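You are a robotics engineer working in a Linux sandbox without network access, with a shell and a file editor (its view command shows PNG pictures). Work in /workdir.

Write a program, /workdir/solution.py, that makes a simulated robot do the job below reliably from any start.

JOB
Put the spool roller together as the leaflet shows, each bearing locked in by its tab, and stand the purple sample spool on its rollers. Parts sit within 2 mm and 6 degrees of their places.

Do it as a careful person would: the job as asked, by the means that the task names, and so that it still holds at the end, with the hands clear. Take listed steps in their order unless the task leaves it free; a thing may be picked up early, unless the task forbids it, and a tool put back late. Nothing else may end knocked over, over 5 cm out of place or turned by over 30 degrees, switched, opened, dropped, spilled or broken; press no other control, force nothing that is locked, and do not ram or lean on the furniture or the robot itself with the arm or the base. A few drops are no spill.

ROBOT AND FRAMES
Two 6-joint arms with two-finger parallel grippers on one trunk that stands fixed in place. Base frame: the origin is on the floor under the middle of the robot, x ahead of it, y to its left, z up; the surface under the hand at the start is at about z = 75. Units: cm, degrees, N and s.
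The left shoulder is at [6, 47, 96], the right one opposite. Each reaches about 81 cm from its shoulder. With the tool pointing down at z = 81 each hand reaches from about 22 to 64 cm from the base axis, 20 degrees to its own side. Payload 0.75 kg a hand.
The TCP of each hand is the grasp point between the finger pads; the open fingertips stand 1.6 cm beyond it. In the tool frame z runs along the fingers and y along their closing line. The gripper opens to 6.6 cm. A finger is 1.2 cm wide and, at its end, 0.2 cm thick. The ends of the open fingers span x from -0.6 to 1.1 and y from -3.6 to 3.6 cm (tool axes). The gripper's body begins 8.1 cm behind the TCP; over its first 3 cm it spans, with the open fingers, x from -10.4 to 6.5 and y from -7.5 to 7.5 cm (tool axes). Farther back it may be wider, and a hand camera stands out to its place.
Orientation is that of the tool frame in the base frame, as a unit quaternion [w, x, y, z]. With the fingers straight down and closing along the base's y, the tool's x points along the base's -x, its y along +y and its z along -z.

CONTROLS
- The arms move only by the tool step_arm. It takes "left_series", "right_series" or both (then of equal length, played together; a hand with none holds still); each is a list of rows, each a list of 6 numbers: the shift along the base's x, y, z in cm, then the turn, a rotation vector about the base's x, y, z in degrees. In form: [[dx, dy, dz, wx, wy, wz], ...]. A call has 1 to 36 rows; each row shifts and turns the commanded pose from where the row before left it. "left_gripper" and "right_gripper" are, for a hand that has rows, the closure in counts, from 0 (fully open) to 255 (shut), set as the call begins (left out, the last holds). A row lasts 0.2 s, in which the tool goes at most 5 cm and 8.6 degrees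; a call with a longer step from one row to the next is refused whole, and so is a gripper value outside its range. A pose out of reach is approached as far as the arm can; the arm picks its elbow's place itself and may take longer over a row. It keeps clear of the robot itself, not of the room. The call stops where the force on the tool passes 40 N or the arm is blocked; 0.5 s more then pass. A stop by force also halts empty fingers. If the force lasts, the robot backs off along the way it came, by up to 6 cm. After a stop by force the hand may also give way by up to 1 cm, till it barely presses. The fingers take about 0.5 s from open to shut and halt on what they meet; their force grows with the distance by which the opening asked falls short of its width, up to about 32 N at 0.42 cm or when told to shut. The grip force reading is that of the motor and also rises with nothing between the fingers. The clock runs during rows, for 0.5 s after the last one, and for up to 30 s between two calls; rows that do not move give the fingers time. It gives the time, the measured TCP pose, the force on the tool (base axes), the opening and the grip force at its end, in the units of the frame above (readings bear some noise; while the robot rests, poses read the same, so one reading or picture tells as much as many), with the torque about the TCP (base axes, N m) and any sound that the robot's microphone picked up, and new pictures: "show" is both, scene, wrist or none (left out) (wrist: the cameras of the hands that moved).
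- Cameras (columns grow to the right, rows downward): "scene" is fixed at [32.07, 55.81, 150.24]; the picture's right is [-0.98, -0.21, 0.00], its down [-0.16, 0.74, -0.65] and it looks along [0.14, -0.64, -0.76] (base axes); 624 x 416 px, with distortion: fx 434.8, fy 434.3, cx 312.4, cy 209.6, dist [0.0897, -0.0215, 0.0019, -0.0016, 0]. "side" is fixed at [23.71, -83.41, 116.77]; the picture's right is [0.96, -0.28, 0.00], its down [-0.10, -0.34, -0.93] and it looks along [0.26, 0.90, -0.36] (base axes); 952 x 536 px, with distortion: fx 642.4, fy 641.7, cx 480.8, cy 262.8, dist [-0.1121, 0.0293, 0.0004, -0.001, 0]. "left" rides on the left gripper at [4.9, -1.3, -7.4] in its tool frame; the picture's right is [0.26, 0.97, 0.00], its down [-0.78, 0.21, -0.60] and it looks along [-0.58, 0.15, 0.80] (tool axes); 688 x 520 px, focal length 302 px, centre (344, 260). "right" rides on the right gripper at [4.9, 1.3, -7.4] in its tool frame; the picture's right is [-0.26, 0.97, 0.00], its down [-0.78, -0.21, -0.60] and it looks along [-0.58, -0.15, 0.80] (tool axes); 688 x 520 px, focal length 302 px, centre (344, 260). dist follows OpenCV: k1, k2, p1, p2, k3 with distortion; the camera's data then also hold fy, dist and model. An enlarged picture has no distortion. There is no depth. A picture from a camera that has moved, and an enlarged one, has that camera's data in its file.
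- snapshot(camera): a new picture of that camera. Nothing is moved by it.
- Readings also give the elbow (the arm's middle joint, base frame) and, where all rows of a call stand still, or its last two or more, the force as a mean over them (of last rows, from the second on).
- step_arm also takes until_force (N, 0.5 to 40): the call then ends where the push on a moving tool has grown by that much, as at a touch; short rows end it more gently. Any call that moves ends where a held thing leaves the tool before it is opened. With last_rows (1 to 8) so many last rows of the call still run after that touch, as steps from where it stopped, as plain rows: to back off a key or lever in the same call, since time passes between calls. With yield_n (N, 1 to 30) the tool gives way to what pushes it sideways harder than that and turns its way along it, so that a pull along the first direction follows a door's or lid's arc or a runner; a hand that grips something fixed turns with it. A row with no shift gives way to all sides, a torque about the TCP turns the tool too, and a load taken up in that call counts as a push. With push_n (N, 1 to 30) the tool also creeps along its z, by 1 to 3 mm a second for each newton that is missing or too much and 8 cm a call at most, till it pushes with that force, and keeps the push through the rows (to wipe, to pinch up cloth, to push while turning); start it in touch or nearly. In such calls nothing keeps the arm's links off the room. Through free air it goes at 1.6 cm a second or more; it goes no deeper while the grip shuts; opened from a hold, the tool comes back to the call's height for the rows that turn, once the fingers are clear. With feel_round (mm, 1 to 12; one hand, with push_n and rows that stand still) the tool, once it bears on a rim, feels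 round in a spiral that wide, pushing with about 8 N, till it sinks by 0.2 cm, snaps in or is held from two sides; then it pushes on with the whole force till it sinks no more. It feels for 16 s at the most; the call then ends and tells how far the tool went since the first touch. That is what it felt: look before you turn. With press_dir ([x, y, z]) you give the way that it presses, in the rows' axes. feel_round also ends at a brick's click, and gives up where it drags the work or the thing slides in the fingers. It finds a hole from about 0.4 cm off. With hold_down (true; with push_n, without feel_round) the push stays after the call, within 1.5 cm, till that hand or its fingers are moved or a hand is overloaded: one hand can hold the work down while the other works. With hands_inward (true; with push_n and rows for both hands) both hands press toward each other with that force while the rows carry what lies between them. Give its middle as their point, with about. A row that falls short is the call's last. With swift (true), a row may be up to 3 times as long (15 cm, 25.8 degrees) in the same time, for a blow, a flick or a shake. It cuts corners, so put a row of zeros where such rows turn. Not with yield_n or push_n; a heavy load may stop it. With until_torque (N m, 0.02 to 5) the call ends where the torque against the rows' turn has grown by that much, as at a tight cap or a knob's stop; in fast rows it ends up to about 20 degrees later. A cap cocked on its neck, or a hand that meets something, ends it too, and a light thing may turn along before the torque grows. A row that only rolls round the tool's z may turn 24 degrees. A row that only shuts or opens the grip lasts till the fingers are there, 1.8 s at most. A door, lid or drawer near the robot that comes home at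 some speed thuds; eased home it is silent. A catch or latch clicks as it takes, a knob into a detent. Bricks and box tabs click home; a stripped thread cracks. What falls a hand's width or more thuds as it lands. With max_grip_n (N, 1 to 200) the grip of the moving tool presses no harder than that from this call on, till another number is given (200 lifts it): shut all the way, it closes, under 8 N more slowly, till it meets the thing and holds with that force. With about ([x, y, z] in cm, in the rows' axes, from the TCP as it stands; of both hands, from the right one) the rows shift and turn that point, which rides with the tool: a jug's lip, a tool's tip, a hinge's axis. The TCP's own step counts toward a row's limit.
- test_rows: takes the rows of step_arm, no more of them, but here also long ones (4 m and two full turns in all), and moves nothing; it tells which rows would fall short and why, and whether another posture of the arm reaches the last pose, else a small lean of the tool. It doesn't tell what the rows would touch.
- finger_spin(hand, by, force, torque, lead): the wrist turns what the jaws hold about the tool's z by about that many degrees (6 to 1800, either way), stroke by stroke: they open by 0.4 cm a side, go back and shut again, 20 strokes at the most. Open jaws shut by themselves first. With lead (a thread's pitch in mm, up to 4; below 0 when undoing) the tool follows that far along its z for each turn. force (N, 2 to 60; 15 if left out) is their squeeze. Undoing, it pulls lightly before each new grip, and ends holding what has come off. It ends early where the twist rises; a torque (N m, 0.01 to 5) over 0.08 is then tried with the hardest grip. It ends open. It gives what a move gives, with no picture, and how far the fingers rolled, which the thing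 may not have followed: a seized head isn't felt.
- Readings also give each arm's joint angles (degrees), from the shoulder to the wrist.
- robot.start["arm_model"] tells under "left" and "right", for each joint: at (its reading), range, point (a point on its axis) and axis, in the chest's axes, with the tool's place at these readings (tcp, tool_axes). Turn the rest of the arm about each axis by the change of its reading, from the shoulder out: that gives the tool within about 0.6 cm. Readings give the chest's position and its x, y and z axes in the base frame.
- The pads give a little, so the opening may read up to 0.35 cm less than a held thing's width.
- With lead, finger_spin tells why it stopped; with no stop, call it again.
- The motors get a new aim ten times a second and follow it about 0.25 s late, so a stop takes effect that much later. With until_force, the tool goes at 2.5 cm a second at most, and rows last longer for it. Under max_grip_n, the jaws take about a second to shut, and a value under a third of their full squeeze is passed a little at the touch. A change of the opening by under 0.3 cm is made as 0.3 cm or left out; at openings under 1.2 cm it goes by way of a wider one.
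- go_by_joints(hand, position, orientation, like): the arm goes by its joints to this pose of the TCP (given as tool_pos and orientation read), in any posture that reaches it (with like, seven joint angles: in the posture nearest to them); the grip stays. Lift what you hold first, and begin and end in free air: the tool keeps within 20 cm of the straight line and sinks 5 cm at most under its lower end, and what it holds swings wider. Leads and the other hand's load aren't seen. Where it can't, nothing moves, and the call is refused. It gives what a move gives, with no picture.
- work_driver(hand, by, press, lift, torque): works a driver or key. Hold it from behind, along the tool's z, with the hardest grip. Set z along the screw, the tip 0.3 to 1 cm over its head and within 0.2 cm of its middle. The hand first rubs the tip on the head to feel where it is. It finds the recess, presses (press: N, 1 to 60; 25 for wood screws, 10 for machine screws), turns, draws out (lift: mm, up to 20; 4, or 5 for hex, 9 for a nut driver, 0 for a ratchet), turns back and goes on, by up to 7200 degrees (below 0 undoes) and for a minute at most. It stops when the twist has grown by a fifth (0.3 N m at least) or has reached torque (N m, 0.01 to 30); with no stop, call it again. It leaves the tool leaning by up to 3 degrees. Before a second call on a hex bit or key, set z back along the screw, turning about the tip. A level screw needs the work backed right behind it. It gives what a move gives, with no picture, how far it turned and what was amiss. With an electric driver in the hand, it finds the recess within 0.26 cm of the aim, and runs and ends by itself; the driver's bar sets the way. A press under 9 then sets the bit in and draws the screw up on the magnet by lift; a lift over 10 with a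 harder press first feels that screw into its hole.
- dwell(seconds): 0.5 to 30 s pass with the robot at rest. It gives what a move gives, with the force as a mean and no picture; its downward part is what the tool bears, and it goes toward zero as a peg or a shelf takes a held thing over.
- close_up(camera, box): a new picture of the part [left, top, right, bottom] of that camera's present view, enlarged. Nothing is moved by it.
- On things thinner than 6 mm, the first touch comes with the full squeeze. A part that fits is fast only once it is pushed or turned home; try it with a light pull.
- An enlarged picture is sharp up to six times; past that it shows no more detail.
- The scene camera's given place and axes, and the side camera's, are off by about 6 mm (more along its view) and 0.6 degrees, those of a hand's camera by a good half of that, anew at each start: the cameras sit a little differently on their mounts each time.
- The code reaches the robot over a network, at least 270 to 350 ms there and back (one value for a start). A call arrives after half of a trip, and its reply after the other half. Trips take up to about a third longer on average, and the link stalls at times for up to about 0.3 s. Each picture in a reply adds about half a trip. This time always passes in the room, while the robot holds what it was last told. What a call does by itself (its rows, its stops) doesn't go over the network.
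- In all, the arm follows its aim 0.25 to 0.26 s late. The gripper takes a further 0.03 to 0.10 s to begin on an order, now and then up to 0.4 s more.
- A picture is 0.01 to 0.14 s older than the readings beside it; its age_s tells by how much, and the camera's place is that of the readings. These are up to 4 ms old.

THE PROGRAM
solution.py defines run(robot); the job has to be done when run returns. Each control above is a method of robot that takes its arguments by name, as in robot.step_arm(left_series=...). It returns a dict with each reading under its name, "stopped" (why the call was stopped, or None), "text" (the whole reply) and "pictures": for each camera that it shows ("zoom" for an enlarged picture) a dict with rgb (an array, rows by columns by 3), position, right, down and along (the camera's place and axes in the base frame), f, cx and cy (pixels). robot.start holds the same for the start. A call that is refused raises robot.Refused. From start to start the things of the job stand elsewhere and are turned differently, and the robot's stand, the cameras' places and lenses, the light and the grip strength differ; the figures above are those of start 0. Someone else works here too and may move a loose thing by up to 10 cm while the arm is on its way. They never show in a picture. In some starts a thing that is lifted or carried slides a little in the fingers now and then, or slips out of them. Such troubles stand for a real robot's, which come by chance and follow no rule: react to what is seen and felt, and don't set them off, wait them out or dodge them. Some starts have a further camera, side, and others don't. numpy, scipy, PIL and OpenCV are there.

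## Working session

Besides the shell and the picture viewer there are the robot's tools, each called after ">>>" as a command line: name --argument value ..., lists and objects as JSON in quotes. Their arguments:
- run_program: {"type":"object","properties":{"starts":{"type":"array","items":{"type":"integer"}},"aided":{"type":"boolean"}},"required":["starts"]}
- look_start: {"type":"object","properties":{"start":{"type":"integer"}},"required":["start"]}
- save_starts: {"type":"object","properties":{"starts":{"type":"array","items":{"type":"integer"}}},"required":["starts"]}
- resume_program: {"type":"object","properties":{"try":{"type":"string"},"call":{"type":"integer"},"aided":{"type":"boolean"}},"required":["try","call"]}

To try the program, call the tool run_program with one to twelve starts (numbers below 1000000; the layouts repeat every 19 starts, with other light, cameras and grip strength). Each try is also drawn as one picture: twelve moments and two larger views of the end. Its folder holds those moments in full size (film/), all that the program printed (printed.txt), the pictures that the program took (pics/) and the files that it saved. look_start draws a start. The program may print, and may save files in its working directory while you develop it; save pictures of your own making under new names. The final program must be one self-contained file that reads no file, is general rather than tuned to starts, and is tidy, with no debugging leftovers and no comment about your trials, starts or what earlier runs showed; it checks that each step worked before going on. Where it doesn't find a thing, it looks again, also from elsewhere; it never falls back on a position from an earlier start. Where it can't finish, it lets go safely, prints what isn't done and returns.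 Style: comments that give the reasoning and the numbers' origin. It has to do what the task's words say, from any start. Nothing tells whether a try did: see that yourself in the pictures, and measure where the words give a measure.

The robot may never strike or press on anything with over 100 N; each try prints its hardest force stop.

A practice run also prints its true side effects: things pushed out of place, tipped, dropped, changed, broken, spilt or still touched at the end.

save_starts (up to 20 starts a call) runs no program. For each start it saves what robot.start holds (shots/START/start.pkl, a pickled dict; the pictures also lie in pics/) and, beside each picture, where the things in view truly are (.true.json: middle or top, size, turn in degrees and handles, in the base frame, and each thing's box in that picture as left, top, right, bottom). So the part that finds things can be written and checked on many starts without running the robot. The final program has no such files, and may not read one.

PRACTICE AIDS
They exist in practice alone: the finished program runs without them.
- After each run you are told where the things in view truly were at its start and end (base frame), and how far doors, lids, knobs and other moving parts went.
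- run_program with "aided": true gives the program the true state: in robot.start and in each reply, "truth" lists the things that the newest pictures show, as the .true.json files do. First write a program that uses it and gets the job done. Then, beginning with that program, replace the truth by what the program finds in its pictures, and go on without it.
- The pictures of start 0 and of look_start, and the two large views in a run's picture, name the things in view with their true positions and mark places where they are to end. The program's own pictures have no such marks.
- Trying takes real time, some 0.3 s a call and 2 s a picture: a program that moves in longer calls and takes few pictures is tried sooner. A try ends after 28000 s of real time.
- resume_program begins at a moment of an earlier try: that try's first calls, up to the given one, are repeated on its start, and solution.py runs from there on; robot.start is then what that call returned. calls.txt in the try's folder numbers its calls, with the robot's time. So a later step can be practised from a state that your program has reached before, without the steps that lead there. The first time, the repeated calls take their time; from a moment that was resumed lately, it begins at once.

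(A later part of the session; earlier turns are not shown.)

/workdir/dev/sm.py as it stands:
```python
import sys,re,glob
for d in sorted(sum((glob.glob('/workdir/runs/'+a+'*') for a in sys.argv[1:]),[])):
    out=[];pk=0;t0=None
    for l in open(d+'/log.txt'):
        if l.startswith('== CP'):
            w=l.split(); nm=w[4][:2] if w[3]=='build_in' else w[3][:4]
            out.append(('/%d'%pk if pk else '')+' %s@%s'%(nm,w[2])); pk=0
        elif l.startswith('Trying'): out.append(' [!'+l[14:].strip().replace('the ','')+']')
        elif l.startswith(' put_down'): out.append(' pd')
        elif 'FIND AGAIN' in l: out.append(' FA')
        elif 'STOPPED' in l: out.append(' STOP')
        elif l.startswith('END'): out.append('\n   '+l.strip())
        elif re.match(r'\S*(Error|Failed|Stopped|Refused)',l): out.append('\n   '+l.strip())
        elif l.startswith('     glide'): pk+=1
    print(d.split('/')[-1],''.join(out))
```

>>> run_program --starts '[76,77,78,79,80,81,82,83,84,85,86,87]'

```text
start 76: the program ran to its end; ended at 1706 s after 861 calls; force stops 0; side effects: none; picture: runs/022_start76/film.png
truly, at the start (base frame, cm): roller base middle [52.6, -4.0, 75.7], turned -78.0 degrees; side frame middle [47.2, 10.9, 77.9], turned 91.0 degrees; roller middle [53.2, 19.4, 76.7], turned -89.0 degrees; small bearing middle [42.0, 16.1, 76.5], turned -89.0 degrees; locking tab middle [41.4, 20.9, 77.2], turned -89.0 degrees; small bearing middle [47.0, 16.3, 76.5], turned -89.0 degrees; locking tab middle [46.9, 21.1, 77.2], turned -89.0 degrees; side frame middle [46.5, -18.5, 77.9], turned -93.0 degrees; roller middle [53.3, -31.1, 76.7], turned -123.0 degrees; small bearing middle [42.8, -22.0, 76.5], turned -51.0 degrees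; locking tab middle [42.3, -33.4, 75.9], turned 32.0 degrees; small bearing middle [46.3, -23.8, 76.5], turned -93.0 degrees; locking tab middle [46.4, -33.1, 75.9], turned -10.0 degrees; filament guide middle [46.7, 31.3, 77.7], turned -89.0 degrees; sample spool middle [45.5, -39.6, 82.0], turned -93.0 degrees; spool tray middle [45.9, -30.8, 75.6], turned -93.0 degrees
truly, at the end (base frame, cm): roller base middle [42.9, -1.9, 75.7], turned -89.0 degrees; side frame middle [42.8, 2.4, 77.9], turned 91.0 degrees; roller middle [45.9, -1.9, 78.8], turned -88.0 degrees; small bearing middle [39.8, 1.9, 78.8], turned -89.0 degrees; locking tab middle [45.8, 2.5, 80.0], turned -89.0 degrees; small bearing middle [45.8, 2.0, 78.8], turned -89.0 degrees; locking tab middle [39.8, 2.4, 80.0], turned -89.0 degrees; side frame middle [43.0, -6.2, 77.9], turned -89.0 degrees; roller middle [39.9, -2.0, 78.8], turned 92.0 degrees; small bearing middle [40.0, -5.8, 78.8], turned 91.0 degrees; locking tab middle [40.0, -6.4, 80.0], turned 91.0 degrees; locking tab middle [43.1, -32.5, 75.9], turned 151.0 degrees; filament guide middle [47.1, 31.1, 77.7], turned -88.0 degrees; sample spool middle [45.6, -39.6, 82.0], turned -93.0 degrees; spool tray middle [46.0, -30.8, 75.6], turned -93.0 degrees; roller tray middle [47.4, 23.1, 75.6], turned -88.0 degrees

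start 77: the program ran to its end; ended at 1737 s after 862 calls; force stops 0; side effects: none; picture: runs/022_start77/film.png
truly, at the start (base frame, cm): roller base middle [55.2, 6.9, 75.7], turned 79.0 degrees; side frame middle [45.3, 22.1, 77.9], turned 88.0 degrees; roller middle [51.8, 30.2, 76.7], turned -92.0 degrees; small bearing middle [40.5, 27.6, 76.5], turned -92.0 degrees; locking tab middle [40.2, 32.4, 77.2], turned -92.0 degrees; small bearing middle [45.5, 27.4, 76.5], turned -92.0 degrees; locking tab middle [45.7, 32.2, 77.2], turned -92.0 degrees; side frame middle [46.4, -9.5, 77.9], turned -86.0 degrees; roller middle [53.1, -17.5, 76.7], turned -86.0 degrees; small bearing middle [41.7, -15.2, 76.5], turned -86.0 degrees; locking tab middle [41.6, -20.0, 77.2], turned -86.0 degrees; small bearing middle [45.7, -16.8, 76.5], turned 98.0 degrees; locking tab middle [48.8, -24.0, 75.9], turned -21.0 degrees; filament guide middle [46.0, 42.4, 77.7], turned -92.0 degrees; sample spool middle [47.9, -30.6, 82.0], turned -86.0 degrees; spool tray middle [47.2, -21.9, 75.6], turned -86.0 degrees
truly, at the end (base frame, cm): roller base middle [41.6, 4.6, 75.7], turned 89.0 degrees; side frame middle [41.7, 9.0, 77.9], turned 89.0 degrees; roller middle [38.6, 4.8, 78.8], turned -91.0 degrees; small bearing middle [44.7, 8.5, 78.8], turned -91.0 degrees; locking tab middle [44.7, 9.0, 80.0], turned -91.0 degrees; small bearing middle [38.7, 8.6, 78.8], turned -91.0 degrees; locking tab middle [38.7, 9.1, 80.0], turned -91.0 degrees; side frame middle [41.5, 0.4, 77.9], turned -91.0 degrees; roller middle [44.7, 4.6, 78.8], turned -91.0 degrees; small bearing middle [44.5, 0.8, 78.8], turned 89.0 degrees; locking tab middle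 [38.6, 0.4, 80.0], turned -91.0 degrees; small bearing middle [38.5, 0.9, 78.8], turned -91.0 degrees; locking tab middle [44.5, 0.2, 80.0], turned 89.0 degrees; filament guide middle [47.2, 4.5, 77.7], turned -91.0 degrees; sample spool middle [41.6, 4.9, 85.6], turned 89.0 degrees; roller tray middle [45.7, 34.4, 75.6], turned -92.0 degrees

start 78: the program ran to its end; ended at 1739 s after 892 calls; force stops 0; side effects: none; picture: runs/022_start78/film.png
truly, at the start (base frame, cm): roller base middle [62.9, -7.7, 75.7], turned -74.0 degrees; side frame middle [49.7, 8.3, 77.9], turned 90.0 degrees; roller middle [55.9, 16.6, 76.7], turned -90.0 degrees; small bearing middle [44.7, 13.7, 76.5], turned -90.0 degrees; locking tab middle [44.2, 18.5, 77.2], turned -90.0 degrees; small bearing middle [49.7, 13.6, 76.5], turned -90.0 degrees; locking tab middle [49.7, 18.4, 77.2], turned -90.0 degrees; side frame middle [52.9, -23.8, 77.9], turned -93.0 degrees; roller middle [58.7, -32.4, 76.7], turned -93.0 degrees; small bearing middle [47.7, -28.9, 76.5], turned -93.0 degrees; locking tab middle [47.0, -33.7, 77.2], turned -93.0 degrees; small bearing middle [54.2, -30.9, 76.5], turned 57.0 degrees; locking tab middle [50.7, -39.4, 75.9], turned -27.0 degrees; filament guide middle [49.7, 28.6, 77.7], turned -90.0 degrees; sample spool middle [52.1, -44.9, 82.0], turned -93.0 degrees; spool tray middle [52.4, -36.1, 75.6], turned -93.0 degrees
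truly, at the end (base frame, cm): roller base middle [46.3, -6.2, 75.7], turned -93.0 degrees; side frame middle [46.5, -2.0, 77.9], turned 87.0 degrees; roller middle [49.3, -6.4, 78.8], turned -93.0 degrees; small bearing middle [43.5, -2.3, 78.8], turned -93.0 degrees; locking tab middle [43.9, 18.5, 77.2], turned -91.0 degrees; small bearing middle [43.5, -1.6, 78.8], turned -93.0 degrees; locking tab middle [49.4, 18.5, 77.2], turned -91.0 degrees; side frame middle [46.1, -10.5, 77.9], turned -93.0 degrees; roller middle [43.3, -6.1, 78.8], turned 87.0 degrees; small bearing middle [43.1, -9.9, 78.8], turned 87.0 degrees; locking tab middle [47.0, -33.7, 77.2], turned -93.0 degrees; small bearing middle [54.2, -30.9, 76.5], turned 57.0 degrees; locking tab middle [50.7, -39.4, 75.9], turned -27.0 degrees; filament guide middle [49.5, 28.7, 77.7], turned -91.0 degrees; sample spool middle [52.1, -45.0, 82.0], turned -93.0 degrees; spool tray middle [52.4, -36.2, 75.6], turned -93.0 degrees
truly, parts that move: brass insert slides from 0 (shut) to 3 (open) mm: 0 at the start, 0 to 0 on the way, 0 at the end

start 79: the program ran to its end; ended at 1576 s after 738 calls; force stops 0; side effects: none; picture: runs/022_start79/film.png
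truly, at the start (base frame, cm): roller base middle [36.0, -3.9, 75.7], turned -88.0 degrees; side frame middle [32.6, 10.0, 77.9], turned 94.0 degrees; roller middle [38.1, 18.7, 76.7], turned -86.0 degrees; small bearing middle [27.2, 14.9, 76.5], turned -86.0 degrees; locking tab middle [26.3, 19.7, 77.2], turned -86.0 degrees; small bearing middle [32.2, 15.3, 76.5], turned -86.0 degrees; locking tab middle [31.8, 20.1, 77.2], turned -86.0 degrees; side frame middle [31.8, -19.2, 77.9], turned -90.0 degrees; roller middle [38.3, -26.5, 76.7], turned -177.0 degrees; small bearing middle [26.8, -24.5, 76.5], turned -90.0 degrees; locking tab middle [26.3, -29.3, 77.2], turned -90.0 degrees; small bearing middle [31.0, -22.9, 76.5], turned 93.0 degrees; locking tab middle [35.0, -34.5, 75.9], turned -26.0 degrees; filament guide middle [31.1, 30.2, 77.7], turned -86.0 degrees; sample spool middle [31.9, -40.3, 82.0], turned -90.0 degrees; roller tray middle [31.7, 22.3, 75.6], turned -86.0 degrees
truly, at the end (base frame, cm): roller base middle [36.0, -3.9, 75.7], turned -86.0 degrees; side frame middle [35.7, 0.4, 77.9], turned 93.0 degrees; roller middle [39.0, -3.7, 78.8], turned -87.0 degrees; small bearing middle [39.2, -7.5, 78.8], turned -86.0 degrees; locking tab middle [32.7, 0.3, 80.0], turned -87.0 degrees; small bearing middle [32.7, -0.2, 78.8], turned 93.0 degrees; locking tab middle [38.7, 0.7, 80.0], turned -87.0 degrees; side frame middle [36.2, -8.2, 77.9], turned -86.0 degrees; roller middle [32.9, -4.1, 78.8], turned -87.0 degrees; small bearing middle [38.8, 0.1, 78.8], turned -86.0 degrees; locking tab middle [33.2, -8.4, 80.0], turned -86.0 degrees; locking tab middle [39.2, -8.0, 80.0], turned 94.0 degrees; filament guide middle [30.4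, -4.2, 77.7], turned -86.0 degrees; sample spool middle [36.0, -4.1, 85.5], turned 93.0 degrees; spool tray middle [31.8, -31.5, 75.6], turned -90.0 degrees; roller tray middle [31.6, 22.2, 75.6], turned -86.0 degrees
truly, parts that move: insert press knob slides from 0 (shut) to 75 (open) mm: -0 at the start, -0 to -0 on the way, -0 at the end

start 80: the program ran to its end; ended at 2585 s after 1128 calls; force stops 0; side effects: none; picture: runs/022_start80/film.png
truly, at the start (base frame, cm): roller base middle [45.1, -7.2, 75.7], turned 81.0 degrees; side frame middle [45.9, 6.6, 77.9], turned 93.0 degrees; roller middle [51.7, 15.3, 76.7], turned -87.0 degrees; small bearing middle [40.7, 11.7, 76.5], turned -87.0 degrees; locking tab middle [39.9, 16.5, 77.2], turned -87.0 degrees; small bearing middle [45.7, 12.0, 76.5], turned -87.0 degrees; locking tab middle [45.4, 16.8, 77.2], turned -87.0 degrees; side frame middle [48.1, -25.0, 77.9], turned -93.0 degrees; roller middle [55.9, -32.1, 76.7], turned -83.0 degrees; small bearing middle [42.8, -30.1, 76.5], turned -93.0 degrees; locking tab middle [41.5, -38.6, 75.9], turned -63.0 degrees; small bearing middle [49.7, -33.0, 76.5], turned -144.0 degrees; locking tab middle [46.3, -39.2, 75.9], turned 132.0 degrees; filament guide middle [44.9, 27.0, 77.7], turned -87.0 degrees; sample spool middle [47.0, -46.1, 82.0], turned -93.0 degrees; spool tray middle [47.4, -37.3, 75.6], turned -93.0 degrees
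truly, at the end (base frame, cm): roller base middle [42.7, -7.7, 75.7], turned -91.0 degrees; side frame middle [42.7, -3.4, 77.9], turned 89.0 degrees; roller middle [45.7, -7.7, 78.8], turned -90.0 degrees; small bearing middle [45.7, -3.9, 78.8], turned -91.0 degrees; locking tab middle [39.9, 16.6, 77.2], turned -87.0 degrees; small bearing middle [39.7, -3.8, 78.8], turned -91.0 degrees; locking tab middle [45.4, 16.8, 77.2], turned -87.0 degrees; side frame middle [42.6, -12.0, 77.9], turned -91.0 degrees; roller middle [39.7, -7.6, 78.8], turned -91.0 degrees; small bearing middle [39.6, -11.5, 78.8], turned 89.0 degrees; locking tab middle [41.5, -38.6, 75.9], turned -63.0 degrees; small bearing middle [45.6, -11.9, 78.8], turned 89.0 degrees; locking tab middle [46.3, -39.2, 75.9], turned 132.0 degrees; filament guide middle [44.9, 27.0, 77.7], turned -87.0 degrees; sample spool middle [47.0, -46.1, 82.0], turned -93.0 degrees; spool tray middle [47.4, -37.3, 75.6], turned -93.0 degrees
truly, parts that move: brass insert slides from 0 (shut) to 3 (open) mm: 0 at the start, 0 to 0 on the way, 0 at the end

start 81: the program ran to its end; ended at 1840 s after 911 calls; force stops 0; side effects: none; picture: runs/022_start81/film.png
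truly, at the start (base frame, cm): roller base middle [41.5, -13.9, 75.7], turned -107.0 degrees; side frame middle [43.7, 0.8, 77.9], turned 89.0 degrees; roller middle [50.0, 9.0, 76.7], turned -91.0 degrees; small bearing middle [38.7, 6.2, 76.5], turned -91.0 degrees; locking tab middle [38.4, 11.0, 77.2], turned -91.0 degrees; small bearing middle [43.7, 6.1, 76.5], turned -91.0 degrees; locking tab middle [43.9, 10.9, 77.2], turned -91.0 degrees; side frame middle [41.0, -29.1, 77.9], turned -87.0 degrees; roller middle [47.6, -37.2, 76.7], turned -87.0 degrees; small bearing middle [36.2, -34.7, 76.5], turned -87.0 degrees; locking tab middle [36.0, -39.5, 77.2], turned -87.0 degrees; small bearing middle [41.2, -34.4, 76.5], turned -87.0 degrees; locking tab middle [41.5, -39.2, 77.2], turned -87.0 degrees; filament guide middle [44.1, 21.1, 77.7], turned -91.0 degrees; sample spool middle [42.1, -50.2, 82.0], turned -87.0 degrees; roller tray middle [43.9, 13.1, 75.6], turned -91.0 degrees
truly, at the end (base frame, cm): roller base middle [38.6, -13.5, 75.7], turned -91.0 degrees; side frame middle [38.5, -17.8, 77.9], turned -91.0 degrees; roller middle [35.6, -13.4, 78.8], turned -91.0 degrees; small bearing middle [41.6, -17.5, 78.8], turned -91.0 degrees; locking tab middle [41.7, -9.2, 80.0], turned -91.0 degrees; small bearing middle [41.7, -9.7, 78.8], turned -91.0 degrees; locking tab middle [35.7, -9.1, 80.0], turned -91.0 degrees; side frame middle [38.7, -9.2, 77.9], turned 89.0 degrees; roller middle [41.6, -13.6, 78.8], turned 89.0 degrees; small bearing middle [35.7, -9.6, 78.8], turned -91.0 degrees; locking tab middle [41.5, -18.0, 80.0], turned -91.0 degrees; locking tab middle [35.5, -17.9, 80.0], turned 89.0 degrees; filament guide middle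 [33.0, -13.4, 77.7], turned 90.0 degrees; sample spool middle [38.6, -13.7, 85.7], turned 89.0 degrees; spool tray middle [41.9, -41.4, 75.6], turned -88.0 degrees; roller tray middle [44.4, 14.0, 75.6], turned -91.0 degrees

start 82: the program ran to its end; ended at 1862 s after 875 calls; force stops 0; side effects: none; picture: runs/022_start82/film.png
truly, at the start (base frame, cm): roller base middle [52.9, -3.5, 75.7], turned 178.0 degrees; side frame middle [46.8, 10.2, 77.9], turned 89.0 degrees; roller middle [53.1, 18.5, 76.7], turned -91.0 degrees; small bearing middle [41.9, 15.7, 76.5], turned -91.0 degrees; locking tab middle [41.5, 20.5, 77.2], turned -91.0 degrees; small bearing middle [46.9, 15.6, 76.5], turned -91.0 degrees; locking tab middle [47.0, 20.4, 77.2], turned -91.0 degrees; side frame middle [46.8, -19.2, 77.9], turned -90.0 degrees; roller middle [53.0, -27.5, 76.7], turned -90.0 degrees; small bearing middle [40.9, -22.7, 76.5], turned 144.0 degrees; locking tab middle [41.3, -29.3, 77.2], turned -90.0 degrees; small bearing middle [46.8, -24.5, 76.5], turned -90.0 degrees; locking tab middle [44.3, -32.5, 75.9], turned -76.0 degrees; filament guide middle [47.1, 30.6, 77.7], turned -91.0 degrees; sample spool middle [46.9, -40.3, 82.0], turned -90.0 degrees; spool tray middle [46.8, -31.5, 75.6], turned -90.0 degrees
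truly, at the end (base frame, cm): roller base middle [42.6, 0.2, 75.7], turned -106.0 degrees; side frame middle [43.8, 4.3, 77.9], turned 74.0 degrees; roller middle [45.5, -0.7, 78.8], turned -106.0 degrees; small bearing middle [46.6, 3.0, 78.8], turned -106.0 degrees; locking tab middle [46.7, 3.5, 80.0], turned -106.0 degrees; small bearing middle [40.8, 4.7, 78.8], turned -106.0 degrees; locking tab middle [41.0, 5.2, 80.0], turned -106.0 degrees; side frame middle [41.4, -4.0, 77.9], turned -106.0 degrees; roller middle [39.7, 1.0, 78.8], turned 74.0 degrees; small bearing middle [44.4, -4.4, 78.8], turned -106.0 degrees; locking tab middle [38.5, -3.2, 80.0], turned -106.0 degrees; small bearing middle [38.6, -2.7, 78.8], turned 74.0 degrees; locking tab middle [44.2, -4.9, 80.0], turned 74.0 degrees; filament guide middle [37.2, 1.7, 77.7], turned -107.0 degrees; sample spool middle [42.6, 0.2, 85.5], turned 74.0 degrees; spool tray middle [46.5, -31.5, 75.6], turned -89.0 degrees

start 83: the program ran to its end; ended at 1064 s after 498 calls; force stops 0; side effects: none; picture: runs/022_start83/film.png
truly, at the start (base frame, cm): roller base middle [50.1, -4.6, 75.7], turned 72.0 degrees; side frame middle [51.7, 10.5, 77.9], turned 95.0 degrees; roller middle [57.1, 19.3, 76.7], turned -85.0 degrees; small bearing middle [46.2, 15.4, 76.5], turned -85.0 degrees; locking tab middle [45.3, 20.1, 77.2], turned -85.0 degrees; small bearing middle [51.2, 15.8, 76.5], turned -85.0 degrees; locking tab middle [50.8, 20.6, 77.2], turned -85.0 degrees; side frame middle [51.8, -19.2, 77.9], turned -90.0 degrees; roller middle [58.0, -27.5, 76.7], turned -90.0 degrees; small bearing middle [46.8, -26.6, 76.5], turned 52.0 degrees; locking tab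 middle [46.3, -29.3, 77.2], turned -90.0 degrees; small bearing middle [53.6, -24.6, 76.5], turned 1.0 degrees; locking tab middle [53.7, -30.4, 76.3], turned 121.0 degrees; filament guide middle [49.9, 30.8, 77.7], turned -85.0 degrees; sample spool middle [51.9, -40.3, 82.0], turned -90.0 degrees; roller tray middle [50.6, 22.8, 75.6], turned -85.0 degrees
truly, at the end (base frame, cm): roller base middle [50.1, -4.6, 75.7], turned 72.0 degrees; side frame middle [51.7, 10.5, 77.9], turned 95.0 degrees; roller middle [57.1, 19.3, 76.7], turned -85.0 degrees; small bearing middle [46.2, 15.4, 76.5], turned -85.0 degrees; locking tab middle [45.3, 20.1, 77.2], turned -85.0 degrees; small bearing middle [51.2, 15.8, 76.5], turned -85.0 degrees; locking tab middle [50.8, 20.6, 77.2], turned -85.0 degrees; side frame middle [51.8, -19.2, 77.9], turned -90.0 degrees; roller middle [58.0, -27.5, 76.7], turned -90.0 degrees; small bearing middle [46.8, -26.6, 76.5], turned 52.0 degrees; locking tab middle [46.3, -29.3, 77.2], turned -90.0 degrees; small bearing middle [53.6, -24.6, 76.5], turned 1.0 degrees; locking tab middle [53.7, -30.4, 76.3], turned 121.0 degrees; filament guide middle [49.9, 30.8, 77.7], turned -85.0 degrees; sample spool middle [51.9, -40.3, 82.0], turned -90.0 degrees; spool tray middle [51.8, -31.5, 75.6], turned -90.0 degrees

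start 84: the program ran to its end; ended at 2027 s after 972 calls; force stops 0; side effects: none; picture: runs/022_start84/film.png
truly, at the start (base frame, cm): roller base middle [43.4, -0.5, 75.7], turned -92.0 degrees; side frame middle [34.6, 12.4, 77.9], turned 91.0 degrees; roller middle [40.7, 20.9, 76.7], turned -89.0 degrees; small bearing middle [29.5, 17.7, 76.5], turned -89.0 degrees; locking tab middle [28.9, 22.4, 77.2], turned -89.0 degrees; small bearing middle [34.5, 17.8, 76.5], turned -89.0 degrees; locking tab middle [34.4, 22.6, 77.2], turned -89.0 degrees; side frame middle [36.8, -14.2, 77.9], turned -90.0 degrees; roller middle [43.0, -22.5, 76.7], turned -90.0 degrees; small bearing middle [31.8, -19.5, 76.5], turned -90.0 degrees; locking tab middle [31.3, -24.3, 77.2], turned -90.0 degrees; small bearing middle [39.3, -20.9, 76.5], turned 76.0 degrees; locking tab middle [33.9, -29.0, 75.9], turned 159.0 degrees; filament guide middle [34.2, 32.7, 77.7], turned -89.0 degrees; sample spool middle [36.9, -35.3, 82.0], turned -90.0 degrees; spool tray middle [36.8, -26.5, 75.6], turned -90.0 degrees
truly, at the end (base frame, cm): roller base middle [34.6, -0.6, 75.7], turned -87.0 degrees; side frame middle [34.4, 3.7, 77.9], turned 93.0 degrees; roller middle [37.7, -0.4, 78.8], turned -87.0 degrees; small bearing middle [37.4, 3.5, 78.8], turned 93.0 degrees; locking tab middle [31.4, 3.6, 80.0], turned -87.0 degrees; small bearing middle [31.4, 3.1, 78.8], turned 93.0 degrees; locking tab middle [37.4, 4.0, 80.0], turned -87.0 degrees; side frame middle [34.9, -4.9, 77.9], turned -87.0 degrees; roller middle [31.6, -0.8, 78.8], turned 93.0 degrees; small bearing middle [31.9, -4.6, 78.8], turned 93.0 degrees; locking tab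 middle [31.9, -5.2, 80.0], turned -87.0 degrees; small bearing middle [37.9, -4.3, 78.8], turned -87.0 degrees; locking tab middle [37.9, -4.8, 80.0], turned 93.0 degrees; filament guide middle [29.0, -0.9, 77.7], turned -87.0 degrees; sample spool middle [34.6, -0.7, 85.5], turned -87.0 degrees; spool tray middle [37.2, -26.4, 75.6], turned -91.0 degrees
truly, parts that move: insert press knob slides from 0 (shut) to 75 (open) mm: -0 at the start, -0 to -0 on the way, -0 at the end

start 85: the program ran to its end; ended at 1458 s after 706 calls; force stops 0; side effects: none; picture: runs/022_start85/film.png
truly, at the start (base frame, cm): roller base middle [35.3, -0.3, 75.7], turned -85.0 degrees; side frame middle [32.7, 12.9, 77.9], turned 88.0 degrees; roller middle [39.1, 21.0, 76.7], turned -92.0 degrees; small bearing middle [27.8, 18.4, 76.5], turned -92.0 degrees; locking tab middle [27.5, 23.2, 77.2], turned -92.0 degrees; small bearing middle [32.8, 18.2, 76.5], turned -92.0 degrees; locking tab middle [33.0, 23.0, 77.2], turned -92.0 degrees; side frame middle [32.0, -15.2, 77.9], turned -91.0 degrees; roller middle [38.1, -23.7, 76.7], turned -91.0 degrees; small bearing middle [26.9, -20.4, 76.5], turned -91.0 degrees; locking tab middle [26.3, -25.2, 77.2], turned -91.0 degrees; small bearing middle [31.9, -20.5, 76.5], turned -91.0 degrees; locking tab middle [31.8, -25.3, 77.2], turned -91.0 degrees; filament guide middle [33.3, 33.2, 77.7], turned -92.0 degrees; sample spool middle [31.7, -36.3, 82.0], turned -91.0 degrees; roller tray middle [33.1, 25.2, 75.6], turned -92.0 degrees
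truly, at the end (base frame, cm): roller base middle [28.5, -1.8, 75.7], turned -81.0 degrees; side frame middle [27.8, 2.5, 77.9], turned 99.0 degrees; roller middle [31.4, -1.2, 78.8], turned -81.0 degrees; small bearing middle [30.8, 2.5, 78.8], turned 99.0 degrees; locking tab middle [24.8, 2.1, 80.0], turned -81.0 degrees; small bearing middle [24.9, 1.5, 78.8], turned -81.0 degrees; locking tab middle [30.7, 3.1, 80.0], turned -81.0 degrees; side frame middle [29.1, -6.0, 77.9], turned -81.0 degrees; roller middle [25.4, -2.2, 78.8], turned 99.0 degrees; small bearing middle [32.0, -5.1, 78.8], turned 99.0 degrees; locking tab middle [32.1, -5.6, 80.0], turned 99.0 degrees; locking tab middle [26.2, -6.6, 80.0], turned 99.0 degrees; filament guide middle [22.9, -2.7, 77.7], turned 100.0 degrees; sample spool middle [28.4, -1.5, 85.5], turned 99.0 degrees; spool tray middle [31.6, -27.5, 75.6], turned -91.0 degrees; roller tray middle [33.1, 25.2, 75.6], turned -92.0 degrees
truly, parts that move: insert press knob slides from 0 (shut) to 75 (open) mm: -0 at the start, -0 to -0 on the way, -0 at the end

start 86: the program ran to its end; ended at 1962 s after 992 calls; force stops 0; side effects: none; picture: runs/022_start86/film.png
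truly, at the start (base frame, cm): roller base middle [52.9, -7.8, 75.7], turned 165.0 degrees; side frame middle [48.6, 7.3, 77.9], turned 90.0 degrees; roller middle [54.7, 15.7, 76.7], turned -90.0 degrees; small bearing middle [43.5, 12.6, 76.5], turned -90.0 degrees; locking tab middle [43.0, 17.4, 77.2], turned -90.0 degrees; small bearing middle [48.5, 12.6, 76.5], turned -90.0 degrees; locking tab middle [48.5, 17.4, 77.2], turned -90.0 degrees; side frame middle [46.8, -24.2, 77.9], turned -90.0 degrees; roller middle [53.0, -32.5, 76.7], turned -90.0 degrees; small bearing middle [41.8, -29.5, 76.5], turned -90.0 degrees; locking tab middle [41.3, -34.3, 77.2], turned -90.0 degrees; small bearing middle [46.8, -29.5, 76.5], turned -90.0 degrees; locking tab middle [46.8, -34.3, 77.2], turned -90.0 degrees; filament guide middle [48.5, 27.6, 77.7], turned -90.0 degrees; sample spool middle [46.7, -46.3, 82.0], turned -86.0 degrees; roller tray middle [48.5, 19.6, 75.6], turned -90.0 degrees
truly, at the end (base frame, cm): roller base middle [42.8, -2.3, 75.7], turned -110.0 degrees; side frame middle [44.3, 1.7, 77.9], turned 70.0 degrees; roller middle [39.9, -1.4, 78.8], turned -110.0 degrees; small bearing middle [46.9, 0.2, 78.8], turned -110.0 degrees; locking tab middle [47.1, 0.8, 80.0], turned -110.0 degrees; small bearing middle [41.3, 2.2, 78.8], turned -110.0 degrees; locking tab middle [41.4, 2.8, 80.0], turned -110.0 degrees; side frame middle [41.3, -6.4, 77.9], turned -110.0 degrees; roller middle [45.6, -3.4, 78.8], turned 70.0 degrees; small bearing middle [38.6, -5.0, 78.8], turned -110.0 degrees; locking tab middle [38.5, -5.5, 80.0], turned -110.0 degrees; small bearing middle [44.2, -7.0, 78.8], turned -110.0 degrees; locking tab middle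 [44.1, -7.5, 80.0], turned 70.0 degrees; filament guide middle [42.9, 21.8, 77.7], turned -91.0 degrees; sample spool middle [46.8, -46.2, 82.0], turned -87.0 degrees; spool tray middle [46.9, -36.5, 75.6], turned -90.0 degrees

start 87: the program ran to its end; ended at 1660 s after 772 calls; force stops 0; side effects: none; picture: runs/022_start87/film.png
truly, at the start (base frame, cm): roller base middle [55.5, 5.1, 75.7], turned -163.0 degrees; side frame middle [45.4, 19.0, 77.9], turned 90.0 degrees; roller middle [51.7, 27.3, 76.7], turned -90.0 degrees; small bearing middle [40.4, 24.4, 76.5], turned -90.0 degrees; locking tab middle [40.0, 29.2, 77.2], turned -90.0 degrees; small bearing middle [45.4, 24.4, 76.5], turned -90.0 degrees; locking tab middle [45.5, 29.2, 77.2], turned -90.0 degrees; side frame middle [46.8, -9.2, 77.9], turned -90.0 degrees; roller middle [53.0, -17.5, 76.7], turned -90.0 degrees; small bearing middle [41.8, -14.5, 76.5], turned -90.0 degrees; locking tab middle [44.4, -23.6, 75.9], turned 140.0 degrees; small bearing middle [46.8, -14.5, 76.5], turned -90.0 degrees; locking tab middle [46.8, -19.3, 77.2], turned -90.0 degrees; filament guide middle [45.6, 39.4, 77.7], turned -90.0 degrees; sample spool middle [46.9, -30.3, 82.0], turned -90.0 degrees; spool tray middle [46.8, -21.5, 75.6], turned -90.0 degrees
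truly, at the end (base frame, cm): roller base middle [41.7, 3.3, 75.7], turned -91.0 degrees; side frame middle [41.8, 7.6, 77.9], turned 89.0 degrees; roller middle [38.7, 3.4, 78.8], turned -91.0 degrees; small bearing middle [38.8, 7.2, 78.8], turned -91.0 degrees; locking tab middle [38.9, 7.7, 80.0], turned 89.0 degrees; small bearing middle [44.8, 7.1, 78.8], turned -91.0 degrees; locking tab middle [44.8, 7.6, 80.0], turned -91.0 degrees; side frame middle [41.6, -1.0, 77.9], turned -91.0 degrees; roller middle [44.8, 3.3, 78.8], turned -91.0 degrees; small bearing middle [38.7, -0.5, 78.8], turned 89.0 degrees; locking tab middle [44.6, -1.1, 80.0], turned 89.0 degrees; small bearing middle [44.7, -0.6, 78.8], turned 89.0 degrees; locking tab middle [38.6, -1.0, 80.0], turned 89.0 degrees; filament guide middle [36.1, 3.4, 77.7], turned -91.0 degrees; sample spool middle [41.7, 3.4, 85.5], turned -91.0 degrees; roller tray middle [45.9, 31.3, 75.6], turned -90.0 degrees
```

```bash
cd /workdir/dev; cp -r src src_bak4; python3 sm.py 022
```

```text
022_start76  get_@0 plac@95 pd fr@121/4 fr@154/9 ro@199/6 ro@231/6 be@265/1 be@301/1 push@330 be@383/1 be@410/1 push@439 ta@508/4 ta@541 [!tab keeps sliding] ta@563 [!tab keeps sliding] ta@569 [!tab keeps sliding] pd ta@587/3 ta@618 pd [!tab does not go in]/1 ta@670 [!tab does not go in]/1 ta@682 [!tab does not go in] pd/1 ta@707/3 ta@737 pd [!tab does not go in]/1 ta@785 [!tab does not go in]/1 ta@797 [!tab does not go in] pd/1 ta@821 [!tab does not go in]/1 ta@847 pd
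   END t 1706 cpu 93 calls 861 pics 215 built 12
022_start77  get_@0 plac@96 [!fingers do not get round base] plac@110 FA pd fr@138/5 fr@171/4 ro@199/6 ro@226 [!roller does not go in]/4 ro@253/6 be@272/1 be@298/1 push@331 be@382/1 be@414/1 push@446 push@499 ta@541/3 ta@571/3 ta@601/3 ta@634 [!fingers do not get round tab] ta@649 pd [!tab does not go in]/1 ta@708 [!tab does not go in] pd/1 ta@733/3 gu@768/3 sp@797 pd/8 None@861 None@861
   END t 1737 cpu 98 calls 862 pics 232 built 15
022_start78  get_@0 plac@107 pd fr@135/11 fr@185/3 ro@213/6 ro@248/6 be@285/1 be@316/1 push@348 [!bearing does not sit right] be@410 FA [!a bearing is not to be found] be@524/1 push@556 [!a bearing does not go home] push@603 [!a bearing does not go home] push@647 [!a bearing does not go home] push@701 [!a bearing does not go home] push@749 [!a bearing does not go home] push@796 [!a bearing does not go home] push@844 [!a bearing does not go home] push@888
   END t 1739 cpu 191 calls 892 pics 267 built 7
022_start79  get_@0 plac@101 fr@101/5 fr@130/4 ro@163/6 ro@194/6 be@228/1 be@258/1 push@287 be@331/1 be@362 FA [!bearing is no longer there] be@381 pd/1 push@437 ta@493/3 ta@529/3 ta@560/3 ta@591 pd/3 gu@643 FA FA FA/4 sp@693/9 None@736 None@736
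   END t 1576 cpu 102 calls 738 pics 208 built 15
022_start80  get_@0 plac@102 pd fr@128/6 fr@162/3 ro@188 [!roller does not go in]/4 ro@212 [!roller does not go in]/4 ro@225/6 ro@246/6 be@281/1 be@308/1 push@337 be@388/1 be@418 [!bearing does not lie in its cradle]/1 be@443/1 push@461 [!bearing does not sit right] be@529 FA [!a bearing is not to be found] be@620 [!not to be found: bearing] be@721 [!not to be found: bearing] be@823 [!not to be found: bearing] be@926 [!not to be found: bearing] be@1025 [!not to be found: bearing] be@1125
   END t 2585 cpu 285 calls 1128 pics 500 built 8
022_start81  get_@0 plac@97 pd fr@121/3 fr@152/30 ro@241/6 ro@270 [!roller does not go in]/4 ro@296 [!roller does not go in]/4 ro@309/5 be@328/1 be@357 [!right arm is held back]/1 be@387/1 push@420 be@470/1 be@498/1 push@528 ta@589/3 ta@624/3 ta@659 [!tab does not find face of frame]/1 ta@683/4 ta@705/4 gu@738 [!base has been moved] gu@757 [!base has been moved]/22 gu@813 [!guide sits badly in fingers] pd gu@824/4 sp@861/11 None@910 None@910
   END t 1840 cpu 98 calls 911 pics 218 built 15
022_start82  get_@0 plac@101 pd pd fr@153/6 fr@190/3 ro@216 [!roller does not go in]/4 ro@241/6 ro@263/6 be@298/1 be@328/1 push@357 be@406/1 be@436/1 push@467 ta@523/3 ta@560 FA FA FA/4 ta@607 [!tab does not find face of frame]/1 ta@626 [!tab keeps sliding] ta@632/3 ta@658 pd [!tab does not go in]/1 ta@712 [!tab does not go in]/1 ta@726 [!tab does not find face of frame] pd/1 ta@746/3 gu@781 [!base has been moved] gu@803/3 sp@823 pd/3 None@873 None@873
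   END t 1861 cpu 100 calls 875 pics 235 built 15
022_start83  get_@0 FA FA FA FA FA FA FA FA FA FA FA [!it found no way there; nothing moved]
   Refused: it found no way there; nothing moved get_@490 [!it found no way there; nothing moved]
   Refused: it found no way there; nothing moved get_@491 [!it found no way there; nothing moved]
   Refused: it found no way there; nothing moved get_@492 [!it found no way there; nothing moved]
   Refused: it found no way there; nothing moved get_@493 [!it found no way there; nothing moved]
   Refused: it found no way there; nothing moved get_@494 [!it found no way there; nothing moved]
   Refused: it found no way there; nothing moved get_@495 [!it found no way there; nothing moved]
   Refused: it found no way there; nothing moved get_@496
   END t 1064 cpu 321 calls 498 pics 361 built 0
022_start84  get_@0 FA plac@152 [!base is no longer there] plac@159 FA pd fr@187/39 fr@295/4 ro@324 [!roller does not go in]/4 ro@349 [!roller does not go in]/4 ro@362/6 ro@382/6 be@413/1 be@443/1 push@469 be@522/1 be@553/1 push@586 ta@653/3 ta@682 FA FA FA/3 ta@733/3 ta@764 [!tab does not find face of frame]/1 ta@788 [!tab does not find face of frame]/1 ta@799 FA [!tab does not sit right]/3 ta@857 pd/3 gu@913/4 sp@942/3 None@971 None@971
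   END t 2027 cpu 128 calls 972 pics 286 built 15
022_start85  get_@0 plac@88 fr@88/3 fr@116/11 ro@160/6 ro@188/6 be@221/1 be@250/1 push@278 be@319/1 be@350/1 push@383 ta@448/3 ta@482/4 ta@514/3 ta@549/3 gu@587 [!base has been moved]/18 gu@657/4 sp@674/3 None@704 None@704
   END t 1458 cpu 83 calls 706 pics 179 built 15
022_start86  get_@0 plac@99 pd fr@124/3 fr@155/4 ro@184/6 ro@214/6 be@250/1 be@277/1 push@304 be@348/1 be@380/1 push@413 ta@473/4 ta@507/3 ta@537 [!tab does not find face of frame]/1 ta@564 [!tab does not go in]/1 ta@578 [!tab does not find face of frame] pd/1 ta@601 [!tab does not find face of frame]/1 ta@625 [!tab does not find face of frame]/1 ta@635 [!tab does not find face of frame] pd/1 ta@659/3 ta@696/3 gu@734 [!guide does not go in]/27 gu@814 [!guide does not go in]/33 gu@897 [!base has been moved] pd/30 gu@989 [!left arm is held back] gu@991
   END t 1962 cpu 102 calls 992 pics 224 built 13
022_start87  get_@0 plac@95 pd STOP [!stopped in row 10 (left hand): held thing left tool; commanded pose is now measured one] FA plac@114 pd fr@142/3 fr@167/3 ro@199/6 ro@236/6 be@268/1 be@300 [!bearing does not lie in its cradle]/1 be@324/1 push@342 be@382/1 be@411/1 push@440 ta@502/3 ta@532 FA [!tab does not sit right]/3 ta@594/3 ta@626/3 ta@658/3 gu@693/8 sp@739/3 None@770 None@770
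   END t 1660 cpu 97 calls 772 pics 217 built 15
```

```bash
cd /workdir/runs; ls 022_start83 | head -20; sed 's/  */ /g; s/\[ /[/g' 022_start83/log.txt | cut -c1-170 | head -70
```

```text
calls.txt
cp_0.pkl
cp_490.pkl
cp_491.pkl
cp_492.pkl
cp_493.pkl
cp_494.pkl
cp_495.pkl
cp_496.pkl
film
film.png
log.txt
p001_rec_frame_y.jpg
p002_rec_frame_n.jpg
p003_rec_frame_n.jpg
p004_rec_frame_n.jpg
p005_rec_frame_n.jpg
p006_rec_frame_n.jpg
p007_rec_frame_y.jpg
p008_rec_frame_n.jpg
== CP 0 get_ready t 0 cpu 1 pics 0
 recognise left frame YES [34.6 29.9 76.92] sp 0.20 sh 0.80 vw 0.74 col 0.86 p001_rec_frame_y
 recognise left frame no [35.44 4.35 76.71] sp 0.40 sh 0.57 vw 1.00 col 1.00 p002_rec_frame_n
 recognise left frame no [35.42 4.23 76.44] sp 0.44 sh 0.58 vw 1.00 col 1.00 p003_rec_frame_n
 recognise left frame no [26.21 -6.98 76.63] sp 0.85 sh 0.31 vw 1.00 col 0.95 p004_rec_frame_n
 recognise left frame no [32.9 -6.37 76.82] sp 0.44 sh 0.52 vw 1.00 col 0.98 p005_rec_frame_n
 recognise left frame no [35.25 9.73 76.32] sp 0.38 sh 0.58 vw 1.00 col 0.98 p006_rec_frame_n
 recognise left frame YES [51.98 9.74 79.2 ] sp 0.08 sh 0.90 vw 1.00 col 1.00 p007_rec_frame_y
 scan left [42. 14. 78.] t 13 cpu 5 ['spool', 'base', 'tab', 'guide', 'roller', 'bearing']
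 FIND AGAIN frame [34.6 29.9 76.92]
 recognise left frame no [31.61 13.52 76.59] sp 0.55 sh 0.50 vw 1.00 col 0.98 p008_rec_frame_n
 recognise left frame no [35.96 23.87 77.92] sp 0.55 sh 0.52 vw 1.00 col 0.92 p009_rec_frame_n
 scan left [34.6 29.9 76. ] t 29 cpu 8 ['frame', 'spool', 'base', 'tab', 'guide', 'roller', 'bearing']
 recognise left frame no [34.15 22.23 76.61] sp 0.55 sh 0.61 vw 1.00 col 0.97 p010_rec_frame_n
 scan left [34.6 29.9 76. ] t 39 cpu 11 ['frame', 'spool', 'base', 'tab', 'guide', 'roller', 'bearing']
 recognise left frame no [35.9 31.56 77.28] sp 0.41 sh 0.63 vw 1.00 col 0.97 p011_rec_frame_n
 scan left [40.96 36.26 76. ] t 49 cpu 13 ['frame', 'spool', 'base', 'tab', 'guide', 'roller', 'bearing']
 recognise left frame no [30.47 36.1 78.9 ] sp 0.60 sh 0.53 vw 1.00 col 0.98 p012_rec_frame_n
 recognise left frame no [31.63 43.78 78.29] sp 0.93 sh 0.53 vw 1.00 col 0.98 p013_rec_frame_n
 recognise left frame no [31.64 27.46 76.79] sp 0.72 sh 0.57 vw 1.00 col 0.88 p014_rec_frame_n
 scan left [28.23 36.26 76. ] t 56 cpu 17 ['frame', 'spool', 'base', 'tab', 'guide', 'roller', 'bearing']
 recognise left frame no [30.38 10.16 76.4 ] sp 0.57 sh 0.45 vw 1.00 col 0.97 p015_rec_frame_n
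 recognise left frame no [33.28 21. 77.33] sp 0.79 sh 0.48 vw 1.00 col 0.92 p016_rec_frame_n
 scan left [28.23 23.53 76. ] t 66 cpu 21 ['frame', 'spool', 'base', 'tab', 'guide', 'roller', 'bearing']
 recognise left frame no [36.28 23.66 77.6 ] sp 0.37 sh 0.51 vw 1.00 col 0.98 p017_rec_frame_n
 recognise left frame no [35.44 17.84 76.6 ] sp 0.42 sh 0.64 vw 0.94 col 0.95 p018_rec_frame_n
 recognise left frame no [35.42 17.77 77.05] sp 0.39 sh 0.63 vw 0.93 col 0.98 p019_rec_frame_n
 scan left [40.96 23.53 76. ] t 73 cpu 22 ['frame', 'spool', 'base', 'tab', 'guide', 'roller', 'bearing']
 recognise left frame no [34.43 38.77 76.24] sp 0.37 sh 0.63 vw 1.00 col 0.92 p020_rec_frame_n
 recognise left frame no [34.27 42.78 76.12] sp 0.25 sh 0.65 vw 1.00 col 0.95 p021_rec_frame_n
 recognise left frame no [34.2 44.25 76.08] sp 0.28 sh 0.67 vw 0.98 col 0.97 p022_rec_frame_n
 scan left [40.96 36.26 76. ] t 83 cpu 25 ['frame', 'spool', 'base', 'tab', 'guide', 'roller', 'bearing']
 recognise left frame no [33.07 43.69 78.34] sp 0.58 sh 0.57 vw 1.00 col 0.92 p023_rec_frame_n
 scan left [28.23 36.26 76. ] t 91 cpu 29 ['frame', 'spool', 'base', 'tab', 'guide', 'roller', 'bearing']
 recognise left frame no [25.13 32.91 78.82] sp 0.82 sh 0.41 vw 0.95 col 0.95 p024_rec_frame_n
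 scan left [28.23 23.53 76. ] t 99 cpu 33 ['frame', 'spool', 'base', 'tab', 'guide', 'roller', 'bearing']
 recognise left frame no [33.76 26.37 75.57] sp 0.43 sh 0.57 vw 1.00 col 0.93 p025_rec_frame_n
 recognise left frame no [34.1 22.36 76.56] sp 0.40 sh 0.60 vw 0.96 col 0.93 p026_rec_frame_n
 recognise left frame no [33.66 28.92 75.46] sp 0.44 sh 0.54 vw 1.00 col 0.95 p027_rec_frame_n
 scan left [40.96 23.53 76. ] t 107 cpu 36 ['frame', 'spool', 'base', 'tab', 'guide', 'roller', 'bearing']
 scan left [53.08 37.55 76. ] t 116 cpu 36 ['frame', 'spool', 'base', 'tab', 'guide', 'roller', 'bearing']
 recognise left frame no [33.05 41.45 78.64] sp 0.27 sh 0.47 vw 0.74 col 0.51 p028_rec_frame_n
 scan left [42.25 48.38 76. ] t 122 cpu 38 ['frame', 'spool', 'base', 'tab', 'guide', 'roller', 'bearing']
 recognise left frame no [21.65 51.41 76.43] sp 0.53 sh 0.65 vw 1.00 col 0.98 p029_rec_frame_n
 recognise left frame no [22.69 34.3 76.99] sp 0.38 sh 0.63 vw 1.00 col 0.97 p030_rec_frame_n
 recognise left frame no [30.15 56.76 77.62] sp 0.78 sh 0.49 vw 1.00 col 0.88 p031_rec_frame_n
 recognise left frame no [30.08 56.6 76.32] sp 0.92 sh 0.57 vw 0.75 col 0.98 p032_rec_frame_n
 recognise left frame no [21.57 52.38 76.99] sp 0.51 sh 0.65 vw 1.00 col 0.98 p033_rec_frame_n
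 recognise left frame no [32.56 49.86 76.82] sp 0.82 sh 0.52 vw 1.00 col 0.95 p034_rec_frame_n
 recognise left frame no [29.53 37.12 77.16] sp 0.62 sh 0.54 vw 1.00 col 0.83 p035_rec_frame_n
 scan left [26.94 48.38 76. ] t 130 cpu 45 ['frame', 'spool', 'base', 'tab', 'guide', 'roller', 'bearing']
 recognise left frame no [22.35 40.49 76.24] sp 0.40 sh 0.67 vw 0.95 col 0.93 p036_rec_frame_n
 recognise left frame no [22.96 30.64 76.41] sp 0.47 sh 0.61 vw 1.00 col 0.95 p037_rec_frame_n
 recognise left frame no [22.34 40.8 76.34] sp 0.41 sh 0.65 vw 0.97 col 0.97 p038_rec_frame_n
 recognise left frame no [27.79 41.78 78.14] sp 0.74 sh 0.62 vw 0.90 col 0.80 p039_rec_frame_n
 recognise left frame no [21.81 48.04 76.86] sp 0.50 sh 0.64 vw 0.90 col 0.98 p040_rec_frame_n
 recognise left frame no [23. 30.56 76.32] sp 0.47 sh 0.62 vw 1.00 col 0.95 p041_rec_frame_n
 recognise left frame no [22.99 30.57 76.36] sp 0.45 sh 0.62 vw 1.00 col 0.97 p042_rec_frame_n
 scan left [16.12 37.55 76. ] t 145 cpu 50 ['frame', 'spool', 'base', 'tab', 'guide', 'roller', 'bearing']
 recognise left frame no [23.3 16.24 76.31] sp 0.75 sh 0.47 vw 1.00 col 0.98 p043_rec_frame_n
 scan left [16.12 22.25 76. ] t 157 cpu 53 ['frame', 'spool', 'base', 'tab', 'guide', 'roller', 'bearing']
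 recognise left frame no [31.1 4.42 76.46] sp 0.70 sh 0.48 vw 1.00 col 0.97 p044_rec_frame_n
 recognise left frame no [31.22 4.43 76.5 ] sp 0.75 sh 0.43 vw 1.00 col 0.93 p045_rec_frame_n
 recognise left frame no [35.69 7.22 77.64] sp 0.49 sh 0.45 vw 1.00 col 0.95 p046_rec_frame_n
 recognise left frame no [36.06 5.72 76.48] sp 0.41 sh 0.48 vw 1.00 col 0.97 p047_rec_frame_n
 scan left [26.94 11.42 76. ] t 164 cpu 58 ['frame', 'spool', 'base', 'tab', 'guide', 'roller', 'bearing']
 recognise left frame no [35.3 7.5 76.42] sp 0.34 sh 0.56 vw 0.93 col 0.88 p048_rec_frame_n
 recognise left frame no [35.27 7.35 76.21] sp 0.31 sh 0.66 vw 0.97 col 0.93 p049_rec_frame_n
 scan left [42.25 11.42 76. ] t 176 cpu 60 ['frame', 'spool', 'base', 'tab', 'guide', 'roller', 'bearing']
 recognise left frame no [52.56 10.04 79.38] sp 0.05 sh 0.77 vw 0.82 col 0.69 p050_rec_frame_n
```

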